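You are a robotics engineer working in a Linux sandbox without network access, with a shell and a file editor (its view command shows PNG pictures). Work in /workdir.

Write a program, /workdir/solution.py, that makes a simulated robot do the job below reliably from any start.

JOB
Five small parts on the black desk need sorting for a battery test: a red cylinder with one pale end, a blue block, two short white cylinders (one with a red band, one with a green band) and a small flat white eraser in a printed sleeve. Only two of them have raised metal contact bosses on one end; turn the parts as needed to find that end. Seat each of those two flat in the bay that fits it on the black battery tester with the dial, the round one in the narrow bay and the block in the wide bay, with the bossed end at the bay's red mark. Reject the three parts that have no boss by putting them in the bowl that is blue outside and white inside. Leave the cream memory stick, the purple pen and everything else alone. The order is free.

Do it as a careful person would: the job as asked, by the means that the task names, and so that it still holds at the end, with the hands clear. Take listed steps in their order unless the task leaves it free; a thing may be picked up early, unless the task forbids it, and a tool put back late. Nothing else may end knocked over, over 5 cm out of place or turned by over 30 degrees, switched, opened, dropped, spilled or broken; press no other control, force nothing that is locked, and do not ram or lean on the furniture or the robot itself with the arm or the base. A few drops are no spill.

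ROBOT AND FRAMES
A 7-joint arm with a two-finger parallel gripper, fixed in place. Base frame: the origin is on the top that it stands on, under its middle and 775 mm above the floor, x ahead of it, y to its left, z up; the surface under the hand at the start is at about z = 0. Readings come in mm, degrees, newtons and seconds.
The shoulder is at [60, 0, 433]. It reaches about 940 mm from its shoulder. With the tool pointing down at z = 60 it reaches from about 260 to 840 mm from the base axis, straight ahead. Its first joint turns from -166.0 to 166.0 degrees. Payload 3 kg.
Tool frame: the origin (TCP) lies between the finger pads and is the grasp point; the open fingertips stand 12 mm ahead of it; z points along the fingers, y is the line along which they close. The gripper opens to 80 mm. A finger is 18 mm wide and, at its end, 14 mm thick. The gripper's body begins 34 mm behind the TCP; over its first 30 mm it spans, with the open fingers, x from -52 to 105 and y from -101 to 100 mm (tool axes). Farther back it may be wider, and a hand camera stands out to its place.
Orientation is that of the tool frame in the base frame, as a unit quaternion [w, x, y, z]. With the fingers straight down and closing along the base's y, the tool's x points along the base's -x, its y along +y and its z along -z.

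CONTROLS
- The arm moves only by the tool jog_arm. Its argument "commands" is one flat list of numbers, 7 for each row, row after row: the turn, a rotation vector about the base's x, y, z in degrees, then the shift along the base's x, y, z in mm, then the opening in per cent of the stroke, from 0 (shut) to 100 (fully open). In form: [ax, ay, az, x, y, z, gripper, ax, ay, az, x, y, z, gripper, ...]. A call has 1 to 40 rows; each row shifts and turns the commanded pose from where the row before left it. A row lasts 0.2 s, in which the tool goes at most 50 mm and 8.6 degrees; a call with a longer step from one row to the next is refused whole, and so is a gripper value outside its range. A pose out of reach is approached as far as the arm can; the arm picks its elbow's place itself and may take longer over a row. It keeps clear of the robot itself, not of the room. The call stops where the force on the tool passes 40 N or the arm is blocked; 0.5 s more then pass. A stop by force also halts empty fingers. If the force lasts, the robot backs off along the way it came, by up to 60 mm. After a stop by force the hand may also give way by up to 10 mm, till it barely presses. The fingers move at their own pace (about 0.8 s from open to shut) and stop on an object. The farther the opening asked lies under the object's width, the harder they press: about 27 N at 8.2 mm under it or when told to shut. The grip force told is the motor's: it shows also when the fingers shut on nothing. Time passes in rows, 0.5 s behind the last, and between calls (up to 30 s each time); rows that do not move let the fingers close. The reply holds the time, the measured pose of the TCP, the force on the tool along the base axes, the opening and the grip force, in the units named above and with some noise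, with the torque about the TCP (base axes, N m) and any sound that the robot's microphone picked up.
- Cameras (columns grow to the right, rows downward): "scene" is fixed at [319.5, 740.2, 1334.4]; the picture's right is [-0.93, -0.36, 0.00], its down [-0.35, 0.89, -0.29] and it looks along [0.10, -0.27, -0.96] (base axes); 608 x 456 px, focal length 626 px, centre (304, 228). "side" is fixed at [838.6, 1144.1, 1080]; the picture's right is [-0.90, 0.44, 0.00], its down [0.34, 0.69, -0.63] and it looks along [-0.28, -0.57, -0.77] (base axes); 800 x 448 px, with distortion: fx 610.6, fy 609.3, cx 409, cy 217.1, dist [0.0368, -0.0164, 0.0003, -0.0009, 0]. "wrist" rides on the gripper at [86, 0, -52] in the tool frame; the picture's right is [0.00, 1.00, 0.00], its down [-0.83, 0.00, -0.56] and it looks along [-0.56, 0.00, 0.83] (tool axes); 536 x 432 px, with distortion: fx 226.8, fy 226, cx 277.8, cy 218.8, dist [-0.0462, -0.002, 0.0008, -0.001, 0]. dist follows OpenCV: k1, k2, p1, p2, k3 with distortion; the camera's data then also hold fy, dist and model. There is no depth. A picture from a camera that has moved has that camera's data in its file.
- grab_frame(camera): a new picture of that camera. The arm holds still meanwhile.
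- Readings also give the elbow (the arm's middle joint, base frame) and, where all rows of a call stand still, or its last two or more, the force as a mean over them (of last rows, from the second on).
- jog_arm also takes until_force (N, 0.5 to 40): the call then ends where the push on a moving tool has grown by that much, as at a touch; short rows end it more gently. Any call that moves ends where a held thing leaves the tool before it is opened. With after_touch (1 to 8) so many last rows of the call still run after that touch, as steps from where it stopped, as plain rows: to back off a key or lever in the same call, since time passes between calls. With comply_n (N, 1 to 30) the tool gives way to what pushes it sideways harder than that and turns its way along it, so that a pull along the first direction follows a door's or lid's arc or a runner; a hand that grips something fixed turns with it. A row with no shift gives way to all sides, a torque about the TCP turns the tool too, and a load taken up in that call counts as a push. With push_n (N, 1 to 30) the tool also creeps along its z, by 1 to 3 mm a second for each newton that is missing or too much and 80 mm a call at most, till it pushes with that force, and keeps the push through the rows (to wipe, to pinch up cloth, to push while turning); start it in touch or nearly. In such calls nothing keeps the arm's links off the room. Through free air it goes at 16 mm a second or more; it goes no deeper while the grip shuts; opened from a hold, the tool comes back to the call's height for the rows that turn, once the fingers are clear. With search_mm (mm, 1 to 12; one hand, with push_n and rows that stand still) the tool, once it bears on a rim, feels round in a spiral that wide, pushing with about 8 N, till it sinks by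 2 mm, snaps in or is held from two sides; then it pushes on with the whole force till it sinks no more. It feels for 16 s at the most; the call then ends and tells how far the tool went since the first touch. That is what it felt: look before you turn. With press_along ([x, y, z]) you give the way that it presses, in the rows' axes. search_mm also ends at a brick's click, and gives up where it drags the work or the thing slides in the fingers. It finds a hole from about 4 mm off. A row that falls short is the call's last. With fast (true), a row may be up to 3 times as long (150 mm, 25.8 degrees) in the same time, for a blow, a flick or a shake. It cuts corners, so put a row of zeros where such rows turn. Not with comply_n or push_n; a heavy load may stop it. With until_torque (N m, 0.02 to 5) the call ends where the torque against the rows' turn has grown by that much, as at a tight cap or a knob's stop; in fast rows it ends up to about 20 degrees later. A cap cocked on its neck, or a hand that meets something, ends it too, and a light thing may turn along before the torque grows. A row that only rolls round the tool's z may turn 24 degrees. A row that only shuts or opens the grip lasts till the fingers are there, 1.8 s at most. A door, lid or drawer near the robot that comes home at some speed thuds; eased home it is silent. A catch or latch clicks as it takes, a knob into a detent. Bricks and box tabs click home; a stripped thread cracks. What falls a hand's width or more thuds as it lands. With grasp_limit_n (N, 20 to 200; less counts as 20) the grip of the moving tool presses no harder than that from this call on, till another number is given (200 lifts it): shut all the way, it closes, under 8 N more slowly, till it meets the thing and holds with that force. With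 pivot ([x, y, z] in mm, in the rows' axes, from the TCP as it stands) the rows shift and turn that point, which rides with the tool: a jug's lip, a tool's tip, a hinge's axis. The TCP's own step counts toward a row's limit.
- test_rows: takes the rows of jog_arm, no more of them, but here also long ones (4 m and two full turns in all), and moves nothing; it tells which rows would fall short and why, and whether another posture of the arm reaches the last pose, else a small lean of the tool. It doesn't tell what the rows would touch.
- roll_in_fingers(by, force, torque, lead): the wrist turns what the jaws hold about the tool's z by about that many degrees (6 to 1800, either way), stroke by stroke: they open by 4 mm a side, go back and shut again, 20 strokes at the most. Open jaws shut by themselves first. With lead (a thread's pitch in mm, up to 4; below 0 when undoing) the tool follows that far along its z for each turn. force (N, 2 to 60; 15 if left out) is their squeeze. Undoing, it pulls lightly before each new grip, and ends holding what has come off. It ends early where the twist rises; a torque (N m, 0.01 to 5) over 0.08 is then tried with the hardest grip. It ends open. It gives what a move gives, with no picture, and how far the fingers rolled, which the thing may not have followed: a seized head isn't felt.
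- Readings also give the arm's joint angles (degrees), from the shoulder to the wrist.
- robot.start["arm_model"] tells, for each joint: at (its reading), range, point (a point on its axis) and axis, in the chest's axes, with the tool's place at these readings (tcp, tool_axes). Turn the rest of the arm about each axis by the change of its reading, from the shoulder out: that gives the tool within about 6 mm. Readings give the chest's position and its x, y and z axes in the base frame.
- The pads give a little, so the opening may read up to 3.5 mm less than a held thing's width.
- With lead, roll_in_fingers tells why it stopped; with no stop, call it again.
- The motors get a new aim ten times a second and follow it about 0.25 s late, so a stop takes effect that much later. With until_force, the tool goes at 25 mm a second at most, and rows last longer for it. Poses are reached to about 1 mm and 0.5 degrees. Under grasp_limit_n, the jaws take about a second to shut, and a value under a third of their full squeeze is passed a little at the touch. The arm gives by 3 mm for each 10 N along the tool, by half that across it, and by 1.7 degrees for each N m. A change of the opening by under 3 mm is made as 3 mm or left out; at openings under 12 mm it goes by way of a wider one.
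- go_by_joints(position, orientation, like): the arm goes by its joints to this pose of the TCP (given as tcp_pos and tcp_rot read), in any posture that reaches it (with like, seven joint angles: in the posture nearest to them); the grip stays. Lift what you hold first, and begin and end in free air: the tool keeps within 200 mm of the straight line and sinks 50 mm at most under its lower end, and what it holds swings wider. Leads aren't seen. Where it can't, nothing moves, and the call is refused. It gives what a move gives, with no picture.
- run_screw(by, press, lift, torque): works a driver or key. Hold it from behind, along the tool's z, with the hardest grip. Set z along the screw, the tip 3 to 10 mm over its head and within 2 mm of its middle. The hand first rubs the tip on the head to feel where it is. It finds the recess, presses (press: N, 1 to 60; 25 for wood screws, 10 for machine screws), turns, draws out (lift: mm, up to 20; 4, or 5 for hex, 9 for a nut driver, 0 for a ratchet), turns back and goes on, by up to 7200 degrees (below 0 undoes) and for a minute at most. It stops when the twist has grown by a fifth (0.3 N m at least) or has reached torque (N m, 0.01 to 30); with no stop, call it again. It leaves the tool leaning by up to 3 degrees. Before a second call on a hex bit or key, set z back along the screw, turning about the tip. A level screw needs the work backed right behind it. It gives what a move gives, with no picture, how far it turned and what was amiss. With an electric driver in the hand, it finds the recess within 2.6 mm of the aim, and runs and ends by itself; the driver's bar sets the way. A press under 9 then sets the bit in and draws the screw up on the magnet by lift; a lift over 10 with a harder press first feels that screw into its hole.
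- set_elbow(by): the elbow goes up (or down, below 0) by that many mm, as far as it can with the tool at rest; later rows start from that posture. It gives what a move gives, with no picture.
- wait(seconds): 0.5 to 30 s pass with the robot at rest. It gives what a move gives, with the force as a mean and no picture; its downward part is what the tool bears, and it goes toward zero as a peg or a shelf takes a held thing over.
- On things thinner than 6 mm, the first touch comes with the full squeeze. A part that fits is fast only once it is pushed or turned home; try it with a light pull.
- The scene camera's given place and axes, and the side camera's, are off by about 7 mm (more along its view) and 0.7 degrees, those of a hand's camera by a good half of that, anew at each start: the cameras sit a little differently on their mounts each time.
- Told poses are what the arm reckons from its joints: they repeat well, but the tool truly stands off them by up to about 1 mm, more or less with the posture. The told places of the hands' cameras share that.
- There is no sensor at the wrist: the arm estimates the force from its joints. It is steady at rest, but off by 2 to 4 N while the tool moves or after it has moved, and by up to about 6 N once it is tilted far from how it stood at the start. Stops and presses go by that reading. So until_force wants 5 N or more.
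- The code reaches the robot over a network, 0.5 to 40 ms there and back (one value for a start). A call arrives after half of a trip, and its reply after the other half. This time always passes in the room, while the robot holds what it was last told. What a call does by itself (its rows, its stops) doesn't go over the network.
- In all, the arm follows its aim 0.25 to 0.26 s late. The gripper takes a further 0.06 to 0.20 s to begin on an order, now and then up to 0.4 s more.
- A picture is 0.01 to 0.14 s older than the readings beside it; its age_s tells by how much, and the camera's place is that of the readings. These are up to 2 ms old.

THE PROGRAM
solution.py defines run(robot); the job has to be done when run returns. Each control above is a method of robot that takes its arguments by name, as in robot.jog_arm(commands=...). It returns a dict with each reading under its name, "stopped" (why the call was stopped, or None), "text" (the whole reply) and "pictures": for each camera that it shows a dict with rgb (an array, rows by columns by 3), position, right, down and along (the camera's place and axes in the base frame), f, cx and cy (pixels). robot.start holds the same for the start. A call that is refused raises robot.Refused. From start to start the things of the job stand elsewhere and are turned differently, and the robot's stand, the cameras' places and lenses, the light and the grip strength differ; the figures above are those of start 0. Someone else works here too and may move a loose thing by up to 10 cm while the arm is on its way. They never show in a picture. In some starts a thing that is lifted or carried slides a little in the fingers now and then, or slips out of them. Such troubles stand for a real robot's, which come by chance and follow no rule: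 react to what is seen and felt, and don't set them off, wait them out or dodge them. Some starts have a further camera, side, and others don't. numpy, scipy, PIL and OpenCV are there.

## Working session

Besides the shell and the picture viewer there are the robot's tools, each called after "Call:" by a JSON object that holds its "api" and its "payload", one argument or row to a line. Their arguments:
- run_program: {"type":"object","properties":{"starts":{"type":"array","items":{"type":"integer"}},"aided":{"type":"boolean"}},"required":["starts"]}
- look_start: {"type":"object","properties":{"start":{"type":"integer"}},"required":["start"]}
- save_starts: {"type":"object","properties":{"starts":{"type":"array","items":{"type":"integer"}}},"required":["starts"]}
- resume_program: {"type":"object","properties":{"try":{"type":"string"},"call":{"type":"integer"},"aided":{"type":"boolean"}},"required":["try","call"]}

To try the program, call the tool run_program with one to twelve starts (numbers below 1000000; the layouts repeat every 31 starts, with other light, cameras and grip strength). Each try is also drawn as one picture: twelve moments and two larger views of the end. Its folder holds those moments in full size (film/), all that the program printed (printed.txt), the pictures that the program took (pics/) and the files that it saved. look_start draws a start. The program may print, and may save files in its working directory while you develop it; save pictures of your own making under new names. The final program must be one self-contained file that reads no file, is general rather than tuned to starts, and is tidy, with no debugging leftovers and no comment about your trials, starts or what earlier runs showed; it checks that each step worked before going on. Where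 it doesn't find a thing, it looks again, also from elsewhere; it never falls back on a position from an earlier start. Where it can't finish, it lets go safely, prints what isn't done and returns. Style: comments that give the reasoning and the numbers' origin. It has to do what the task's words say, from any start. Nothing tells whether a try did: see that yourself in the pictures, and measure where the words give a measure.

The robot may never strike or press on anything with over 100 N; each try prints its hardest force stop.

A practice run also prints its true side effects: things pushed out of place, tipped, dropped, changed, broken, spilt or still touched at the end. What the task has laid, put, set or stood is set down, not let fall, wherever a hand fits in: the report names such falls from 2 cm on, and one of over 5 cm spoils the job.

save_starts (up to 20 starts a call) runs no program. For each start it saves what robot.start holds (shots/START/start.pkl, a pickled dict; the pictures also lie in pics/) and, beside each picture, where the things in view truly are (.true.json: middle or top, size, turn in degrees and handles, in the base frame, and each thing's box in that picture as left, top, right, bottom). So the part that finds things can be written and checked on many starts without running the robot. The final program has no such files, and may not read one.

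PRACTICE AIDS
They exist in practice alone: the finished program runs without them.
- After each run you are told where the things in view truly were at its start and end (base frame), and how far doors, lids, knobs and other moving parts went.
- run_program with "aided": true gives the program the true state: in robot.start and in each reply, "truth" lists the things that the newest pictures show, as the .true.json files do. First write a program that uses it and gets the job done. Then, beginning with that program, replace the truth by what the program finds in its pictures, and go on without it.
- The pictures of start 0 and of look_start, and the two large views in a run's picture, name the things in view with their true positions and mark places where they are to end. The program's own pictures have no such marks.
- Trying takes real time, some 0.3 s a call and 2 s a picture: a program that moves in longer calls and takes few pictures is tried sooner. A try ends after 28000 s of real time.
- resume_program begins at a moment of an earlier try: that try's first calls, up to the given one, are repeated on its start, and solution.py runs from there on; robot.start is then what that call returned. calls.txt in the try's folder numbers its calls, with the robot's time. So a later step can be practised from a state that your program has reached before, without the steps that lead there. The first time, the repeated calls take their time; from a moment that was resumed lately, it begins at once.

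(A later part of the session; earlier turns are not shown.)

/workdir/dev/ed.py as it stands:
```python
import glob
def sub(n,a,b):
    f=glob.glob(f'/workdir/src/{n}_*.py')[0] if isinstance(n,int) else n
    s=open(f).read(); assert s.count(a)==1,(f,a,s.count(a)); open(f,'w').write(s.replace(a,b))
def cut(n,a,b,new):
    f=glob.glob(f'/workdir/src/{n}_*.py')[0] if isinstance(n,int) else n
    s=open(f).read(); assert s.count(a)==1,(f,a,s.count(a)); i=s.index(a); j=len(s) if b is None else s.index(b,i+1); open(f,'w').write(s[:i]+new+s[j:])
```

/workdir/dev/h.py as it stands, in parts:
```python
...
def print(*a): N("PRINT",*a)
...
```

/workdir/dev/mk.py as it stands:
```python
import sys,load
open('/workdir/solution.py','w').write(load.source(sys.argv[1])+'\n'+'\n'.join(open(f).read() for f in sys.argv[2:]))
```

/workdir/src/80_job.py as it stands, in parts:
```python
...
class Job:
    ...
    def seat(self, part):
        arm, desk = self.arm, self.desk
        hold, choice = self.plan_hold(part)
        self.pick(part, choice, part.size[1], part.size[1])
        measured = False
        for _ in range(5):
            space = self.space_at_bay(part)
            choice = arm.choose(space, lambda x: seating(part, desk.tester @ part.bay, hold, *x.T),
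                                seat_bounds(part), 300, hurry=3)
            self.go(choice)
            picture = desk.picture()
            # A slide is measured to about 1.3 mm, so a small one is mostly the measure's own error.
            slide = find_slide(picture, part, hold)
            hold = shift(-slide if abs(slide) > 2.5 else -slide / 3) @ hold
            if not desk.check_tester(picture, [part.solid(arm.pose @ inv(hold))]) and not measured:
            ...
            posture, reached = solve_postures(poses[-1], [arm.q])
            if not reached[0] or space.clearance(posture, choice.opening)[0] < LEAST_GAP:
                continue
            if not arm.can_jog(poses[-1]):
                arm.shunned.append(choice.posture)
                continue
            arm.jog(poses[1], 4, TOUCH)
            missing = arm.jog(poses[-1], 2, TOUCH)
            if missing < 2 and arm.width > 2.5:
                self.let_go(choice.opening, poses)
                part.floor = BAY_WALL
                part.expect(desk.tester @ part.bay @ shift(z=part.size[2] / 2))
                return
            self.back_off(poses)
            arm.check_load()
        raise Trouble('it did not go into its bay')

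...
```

View /workdir/runs/037_start200/film.png

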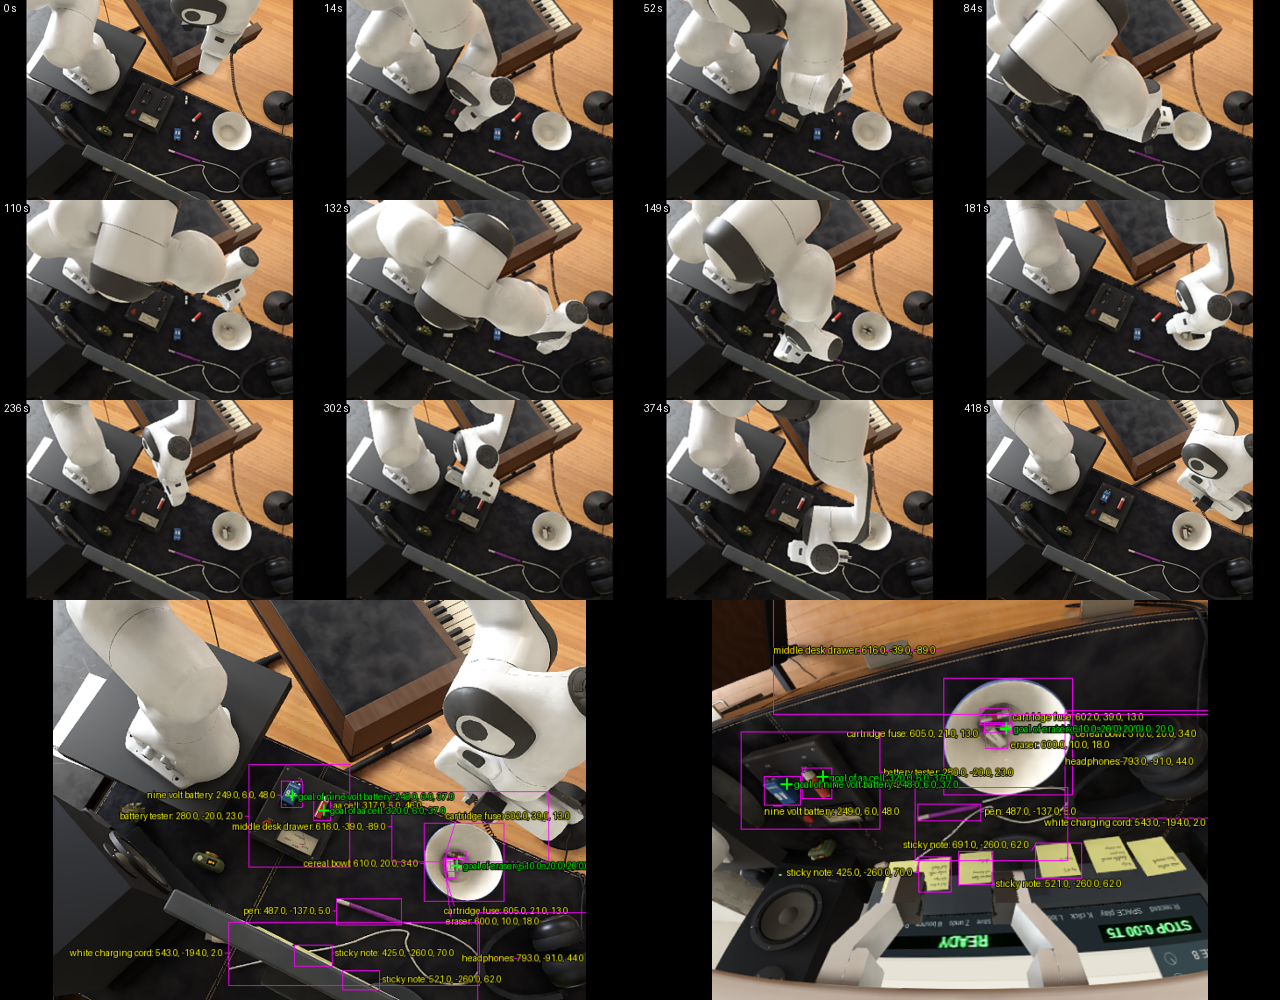

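```bash
cd /workdir; cp solution.py dev/clean_037.py; ls runs/037_start200 runs/037_start200/film; ls runs/037_start200/pics | grep png | tr '\n' ' '; sed -n '118,200p' runs/037_start200/calls.txt | cut -c1-150
```

```text
runs/037_start200:
calls.txt
film
film.png
pics
printed.txt
solution.py

runs/037_start200/film:
00_0s.png
01_14s.png
02_52s.png
03_84s.png
04_110s.png
05_132s.png
06_149s.png
07_181s.png
08_236s.png
09_302s.png
10_374s.png
11_418s.png
000_scene.png 000_side.png 000_wrist.png 004_wrist.png 005_scene.png 006_side.png 008_wrist.png 011_wrist.png 013_wrist.png 017_wrist.png 020_wrist.png 023_wrist.png 028_wrist.png 039_wrist.png 046_wrist.png 050_wrist.png 054_wrist.png 066_wrist.png 073_wrist.png 077_wrist.png 085_wrist.png 096_wrist.png 103_wrist.png 105_wrist.png 110_wrist.png 120_wrist.png 129_wrist.png 131_wrist.png 133_wrist.png 138_wrist.png 147_wrist.png 155_wrist.png 163_wrist.png 171_wrist.png 180_wrist.png 196_wrist.png 200_wrist.png 209_wrist.png 218_wrist.png 220_wrist.png 222_wrist.png 224_wrist.png 228_wrist.png 118 271.8 s jog_arm
119 272.7 s jog_arm
120 274.2 s jog_arm
121 286.5 s go_by_joints
122 287.6 s go_by_joints
123 287.6 s grab_frame
124 288.1 s test_rows
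125 289.6 s jog_arm
126 291.2 s jog_arm
127 292.2 s jog_arm
128 293.1 s jog_arm
129 294.2 s jog_arm
130 297.0 s go_by_joints
131 297.0 s grab_frame
132 297.5 s test_rows
133 298.8 s jog_arm
134 300.3 s jog_arm
135 301.2 s jog_arm
136 302.3 s jog_arm
137 305.1 s go_by_joints
138 305.1 s grab_frame
139 305.6 s test_rows
140 306.9 s jog_arm
141 308.3 s jog_arm
142 309.3 s jog_arm
143 310.0 s jog_arm
144 311.2 s jog_arm
145 313.6 s go_by_joints
146 313.6 s grab_frame
147 313.9 s test_rows
148 315.2 s jog_arm
149 316.9 s jog_arm
150 317.9 s jog_arm
151 318.8 s jog_arm
152 319.9 s jog_arm
153 321.9 s go_by_joints
154 321.9 s grab_frame
155 322.3 s test_rows
156 323.6 s jog_arm
157 325.1 s jog_arm
158 326.1 s jog_arm
159 327.2 s jog_arm
160 336.8 s go_by_joints
161 339.1 s go_by_joints
162 340.2 s jog_arm
163 342.1 s jog_arm
164 342.8 s jog_arm
165 344.3 s jog_arm
166 345.4 s jog_arm
167 346.8 s jog_arm
168 348.8 s go_by_joints
169 348.8 s grab_frame
170 373.8 s jog_arm
171 374.8 s go_by_joints
172 374.8 s grab_frame
173 374.9 s test_rows
174 376.1 s jog_arm
175 377.8 s jog_arm
176 378.9 s jog_arm
177 380.4 s jog_arm
178 389.4 s go_by_joints
179 391.1 s go_by_joints
180 392.5 s go_by_joints
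181 392.5 s grab_frame
182 392.9 s test_rows
183 394.2 s jog_arm
184 395.8 s jog_arm
185 397.1 s jog_arm
186 398.0 s jog_arm
187 399.1 s jog_arm
188 401.6 s go_by_joints
189 401.6 s grab_frame
190 404.4 s go_by_joints
191 404.4 s grab_frame
192 406.8 s go_by_joints
193 406.8 s grab_frame
194 409.3 s go_by_joints
195 409.3 s grab_frame
196 414.8 s go_by_joints
197 418.0 s go_by_joints
198 418.0 s grab_frame
```

```bash
cd /workdir; cat dev/mont.py | head -20; python3 - <<'EOF'
import cv2,numpy as np
d='runs/037_start200/pics/'
ims=[cv2.imread(d+f'{n}_wrist.png') for n in (138,147,155,163,171,209)]
ims=[cv2.resize(i[90:400,90:450],None,fx=1.4,fy=1.4,interpolation=cv2.INTER_CUBIC) for i in ims]
ims=[(255*(i/255.)**0.7).astype(np.uint8) for i in ims]
cv2.imwrite('/tmp/a.png',np.vstack([np.hstack(ims[:3]),np.hstack(ims[3:])]))
EOF
head -c 600 runs/037_start200/pics/147_wrist.json
```

```text
import sys,cv2,numpy as np
def mont(files,out,cols=3,scale=1.0,labels=None):
    ims=[cv2.imread(f) if isinstance(f,str) else f for f in files]
    ims=[cv2.resize(i,None,fx=scale,fy=scale,interpolation=cv2.INTER_CUBIC if scale>1 else cv2.INTER_AREA) for i in ims]
    h=max(i.shape[0] for i in ims); w=max(i.shape[1] for i in ims)
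    rows=(len(ims)+cols-1)//cols
    M=np.zeros((rows*h,cols*w,3),np.uint8)
    for k,i in enumerate(ims):
        r,c=divmod(k,cols); M[r*h:r*h+i.shape[0],c*w:c*w+i.shape[1]]=i
        l=labels[k] if labels else (files[k][-28:] if isinstance(files[k],str) else str(k))
        cv2.putText(M,str(l),(c*w+3,r*h+12),0,0.4,(0,255,255),1)
    cv2.imwrite(out,M)
if __name__=='__main__':
    mont(sys.argv[4:],sys.argv[1],int(sys.argv[2]),float(sys.argv[3]))
{"position": [276.1, -66.0, 147.5], "right": [-0.9779, -0.0051, 0.2093], "down": [0.0884, 0.8963, 0.4346], "along": [-0.1899, 0.4435, -0.876], "f": 226.8, "cx": 277.8, "cy": 218.8, "fy": 226.0, "dist": [-0.0462, -0.002, 0.0008, -0.001, 0], "model": "radial", "age_s": 0.039}
```

View /tmp/a.png

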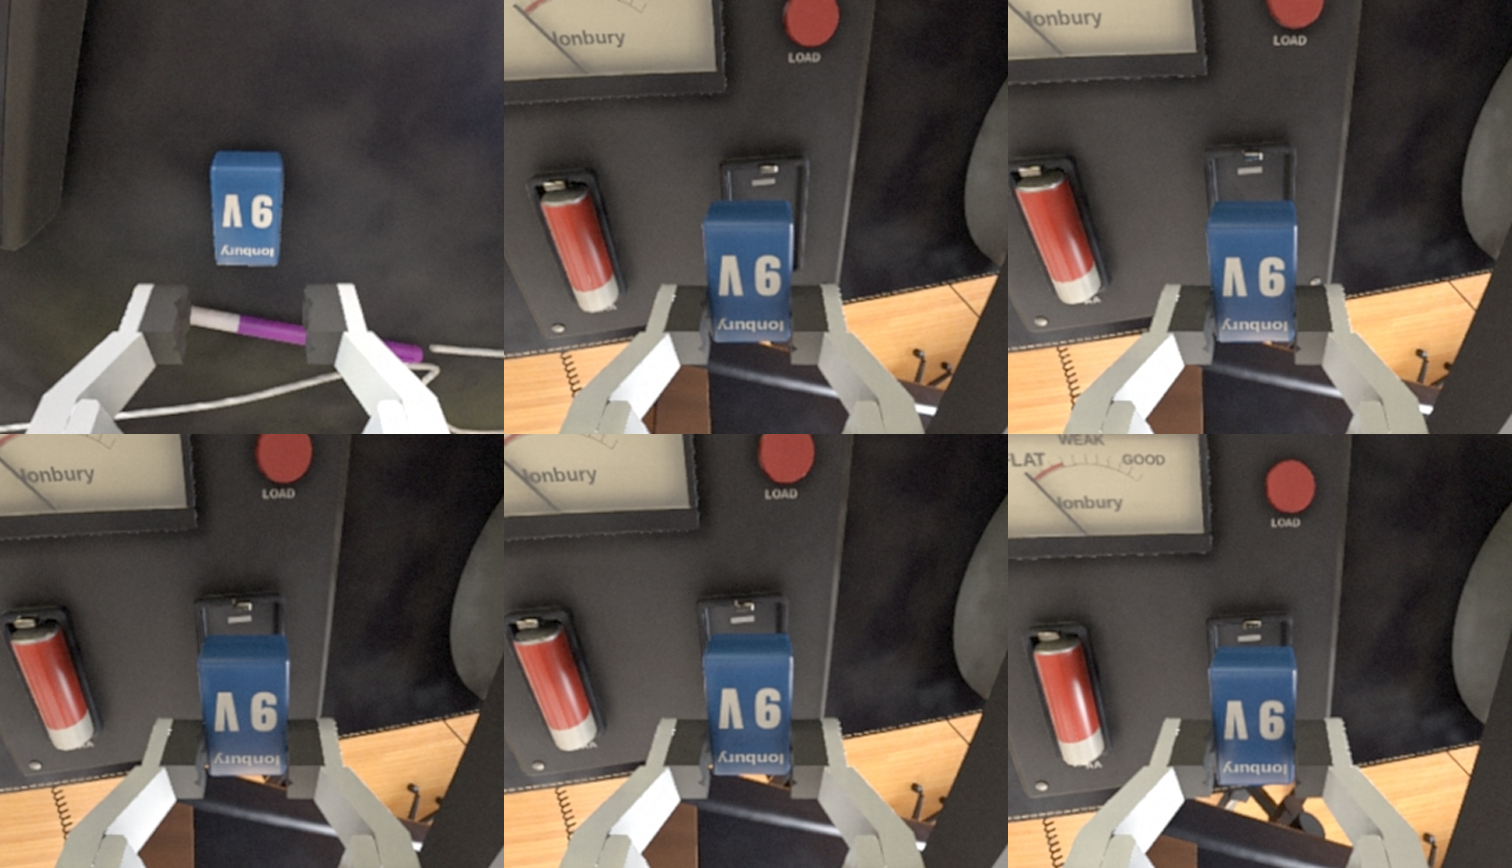

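```bash
cd /workdir/dev; python3 mk.py 99 h.py
```

```text
(no output)
```

Call:
{"api": "run_program", "payload": {
  "starts": [200],
  "aided": true
}}

```text
start 200: the program ran to its end; ended at 356 s after 157 calls; force stops 0; side effects: none; picture: runs/038_start200/film.png
truly, at the start (base frame, mm): aa cell middle [472.0, 27.0, 7.0], turned -20.0 degrees; tester cell bay top [320.0, 6.0, 37.0], turned 180.0 degrees; nine volt battery middle [428.0, -73.0, 9.0], turned 20.0 degrees; tester nine volt bay top [248.0, 6.0, 37.0], turned 180.0 degrees; cartridge fuse middle [500.0, -41.0, 5.0], turned 180.0 degrees; cereal bowl middle [610.0, 20.0, 34.0], turned 180.0 degrees; cartridge fuse middle [404.0, 78.0, 5.0], turned -160.0 degrees; eraser middle [250.0, -160.0, 4.0], turned -157.0 degrees; battery tester middle [280.0, -20.0, 23.0], turned 180.0 degrees; battery tester button middle [232.0, -72.0, 38.0], slid to -0.0 (shut 0.0, open 3.0); computer power button middle [280.0, -271.0, 239.0], slid to -0.0 (shut 0.0, open 3.0)
truly, at the end (base frame, mm): aa cell middle [320.0, 4.0, 46.0], turned -180.0 degrees; tester cell bay top [320.0, 6.0, 37.0], turned 180.0 degrees; nine volt battery middle [248.0, 6.0, 48.0], turned -180.0 degrees; tester nine volt bay top [248.0, 6.0, 37.0], turned 180.0 degrees; cartridge fuse middle [604.0, 37.0, 13.0], turned -101.0 degrees; cereal bowl middle [610.0, 20.0, 34.0], turned 180.0 degrees; cartridge fuse middle [612.0, -5.0, 13.0], turned 96.0 degrees; eraser middle [606.0, 20.0, 12.0], turned 3.0 degrees; piano a sharp one key middle [454.0, 476.0, 18.0], slid to -0.0 (shut 0.0, open 9.0); piano a one key middle [484.0, 492.0, 6.0], slid to -0.0 (shut 0.0, open 9.0)
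truly, parts that move: battery tester button slides from 0 (shut) to 3 (open) mm: -0 at the start, -0 to -0 on the way, -0 at the end; computer power button slides from 0 (shut) to 3 (open) mm: -0 at the start, -0 to -0 on the way, -0 at the end; camera record button slides from 0 (shut) to 3 (open) mm: -0 at the start, -0 to -0 on the way, -0 at the end; battery tester needle turns from 0 (shut) to 76 (open) degrees: -0 at the start, -0 to -0 on the way, -0 at the end; right desk drawer slides from 0 (shut) to 312 (open) mm: 0 at the start, 0 to 0 on the way, 0 at the end; middle desk drawer slides from 0 (shut) to 312 (open) mm: 0 at the start, 0 to 0 on the way, 0 at the end; piano a sharp one key slides from 0 (shut) to 9 (open) mm: -0 at the start, -0 to -0 on the way, -0 at the end; piano a one key slides from 0 (shut) to 9 (open) mm: -0 at the start, -0 to -0 on the way, -0 at the end
```

```bash
cd /workdir/dev; python3 mk.py 99; sed -n '/===== the blue/,$p' ../runs/038_start200/notes.txt | cut -c1-190 | head -50
```

```text
[122|299s] ===== the blue block
[124|301s] scan #29 block:1.88@-147,53,8
[124|301s] measure_on_level True err [-0.1  0.6 -0.5] 0deg tilt 90 clutter 0
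[128|318s] drift #30 moved 0.3 unseen 0 err [-0.1  0.9 -0.5] -0deg tilt 90
[133|323s] pick x [ 0.4 -7.8] gap 30 width 25.1
[135|329s] REFUSED go_by_joints it found no way there; nothing [  5.3  33.9   0.8 143.   87.6  -0.5 -76.4] [   5.    33.4   12.8  144.2  109.8  -19.  -154.1] 25.1 40.0
[137|334s] go x [12.   0.1  7.9  4.9] gap 20
[138|334s] find_slide #31 -0.3 -> err [ 0.8 -0.3  1.8] 0deg tilt 87
[138|334s] fit_marks #31 4/4 [ 0.1 -0.6] 0.3deg
[141|337s] jog missing 1.7
[146|343s] fit_marks #32 4/4 [ 0.4 -0.5] 0.2deg
[148|345s] fit_marks #33 4/4 [-0.6 -1. ] 0.4deg
[148|345s] measure_on_tester True err [ 0.6 -0.3  0.1] 1deg tilt 90
[148|345s] is_seated True ends [-0.1 -0.1  0.3 -0.1  0.3  0.8] true (array([-0.,  0.,  9.]), 0, 90, [39.0, 56.0])
[148|345s] ===== the red cylinder
[150|348s] fit_marks #34 2/2 [ 0.  -0.8] 0.2deg
[152|351s] fit_marks #35 3/3 [-0.5 -0.4] 0.3deg
[152|351s] measure_on_tester True err [-0.7  0.2  1.7] 1deg tilt 90
[152|351s] is_seated True ends [-3.3  0.2  1.9 -3.3  0.8  1.5] true (array([-2.,  0.,  7.]), 0, 90, [39.0, 53.0])
[155|356s] END cpu 191
```

```bash
cd /workdir; cat > solution.py <<'EOF'
def run(robot):
    s=robot.start
    print({k:s[k] for k in ('tcp_pos','tcp_rot','wrist_force','width','stopped')})
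    r=robot.grab_frame(camera='wrist')
    for t in r['truth']:
        if 'nine' in t['name'] or t['name']=='battery tester': print(t)
EOF
```

```text
(no output)
```

Call:
{"api": "resume_program", "payload": {
  "try": "037_start200",
  "call": 127,
  "aided": true
}}

```text
start 200: the program ran to its end; ended at 292 s after 1 calls; force stops 0; side effects: block blue is still touched; picture: runs/039_start200/film.png
truly, at the start (base frame, mm): aa cell middle [472.0, 27.0, 7.0], turned -20.0 degrees; tester cell bay top [320.0, 6.0, 37.0], turned 180.0 degrees; nine volt battery middle [428.0, -73.0, 9.0], turned 20.0 degrees; tester nine volt bay top [248.0, 6.0, 37.0], turned 180.0 degrees; cartridge fuse middle [500.0, -41.0, 5.0], turned 180.0 degrees; cereal bowl middle [610.0, 20.0, 34.0], turned 180.0 degrees; cartridge fuse middle [404.0, 78.0, 5.0], turned -160.0 degrees; eraser middle [250.0, -160.0, 4.0], turned -157.0 degrees; battery tester middle [280.0, -20.0, 23.0], turned 180.0 degrees; battery tester button middle [232.0, -72.0, 38.0], slid to -0.0 (shut 0.0, open 3.0); computer power button middle [280.0, -271.0, 239.0], slid to -0.0 (shut 0.0, open 3.0)
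truly, at the end (base frame, mm): aa cell middle [317.0, 5.0, 46.0], turned -180.0 degrees; tester cell bay top [320.0, 6.0, 37.0], turned 180.0 degrees; nine volt battery middle [249.0, 7.0, 52.0], turned -180.0 degrees; tester nine volt bay top [248.0, 6.0, 37.0], turned 180.0 degrees; cartridge fuse middle [602.0, 39.0, 13.0], turned -85.0 degrees; cereal bowl middle [610.0, 20.0, 34.0], turned 180.0 degrees; cartridge fuse middle [605.0, 21.0, 13.0], turned 85.0 degrees; eraser middle [600.0, 10.0, 18.0], turned -58.0 degrees; battery tester middle [280.0, -20.0, 23.0], turned 180.0 degrees; battery tester button middle [232.0, -72.0, 38.0], slid to -0.0 (shut 0.0, open 3.0); battery tester needle middle [311.0, -65.0, 37.0], turned to -0.0 degrees (shut 0.0, open 76.0); pocket camera middle [160.0, -186.0, 21.0], turned -174.0 degrees; right desk drawer middle [75.0, -43.0, -87.0], slid to 0.0 (shut 0.0, open 312.0); pen middle [487.0, -137.0, 5.0], turned -174.0 degrees; sticky note middle [346.0, -260.0, 69.0], turned 180.0 degrees; sticky note middle [425.0, -260.0, 70.0], turned 180.0 degrees
truly, parts that move: battery tester button slides from 0 (shut) to 3 (open) mm: -0 at the start, -0 to -0 on the way, -0 at the end; computer power button slides from 0 (shut) to 3 (open) mm: -0 at the start, -0 to -0 on the way, -0 at the end; right desk drawer slides from 0 (shut) to 312 (open) mm: 0 at the start, 0 to 0 on the way, 0 at the end; middle desk drawer slides from 0 (shut) to 312 (open) mm: 0 at the start, 0 to 0 on the way, 0 at the end; piano a sharp one key slides from 0 (shut) to 9 (open) mm: -0 at the start, -0 to -0 on the way, -0 at the end; piano a one key slides from 0 (shut) to 9 (open) mm: -0 at the start, -0 to -0 on the way, -0 at the end; battery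 tester needle turns from 0 (shut) to 76 (open) degrees: -0 at the start, -0 to -0 on the way, -0 at the end
{'tcp_pos': [252.3, 13.5, 66.9], 'tcp_rot': [0.124, 0.708, -0.694, -0.025], 'wrist_force': [-0.8, 0.5, 1.2], 'width': 25.1, 'stopped': "stopped in row 2: the force on the tool changed by as much as was asked; the commanded pose now lies on the row's line, as far along as the tool got"}
{'name': 'nine volt battery', 'centre': [249.0, 7.0, 52.0], 'size': [26.0, 17.0, 48.0], 'yaw': -180.0, 'tilt': 85, 'foot_top_z': [39.0, 65.0]}
{'name': 'tester nine volt bay', 'top': [248.0, 6.0, 37.0], 'size': [29.0, 52.0], 'yaw': 180.0}
{'name': 'battery tester', 'centre': [280.0, -20.0, 23.0], 'size': [150.0, 170.0, 46.0], 'yaw': 180.0, 'tilt': 0, 'foot_top_z': [0.0, 46.0]}
```

```bash
cd /workdir/dev; python3 mk.py 99; ls ../runs | tail -2
```

```text
038_start200
039_start200
```

```bash
cd /workdir/dev; cat > e1.py <<'EOF'
from ed import *
sub(80,'''        measured = False
        for _ in range(5):
''','''        measured = False
        for tries in range(5):
''')
sub(80,'''            if missing < 2 and arm.width > 2.5:
''','''            # A bay's wall stops the part 3 mm short, but so does a tilt of 7 degrees in the fingers.
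            # Each further try therefore allows more, though never the 7 mm of a contact tab.
            if missing < 2 + 0.7 * tries and arm.width > 2.5:
''')
EOF
python3 e1.py; python3 mk.py 99; grep -c DEV ../solution.py
```

```text
0
```

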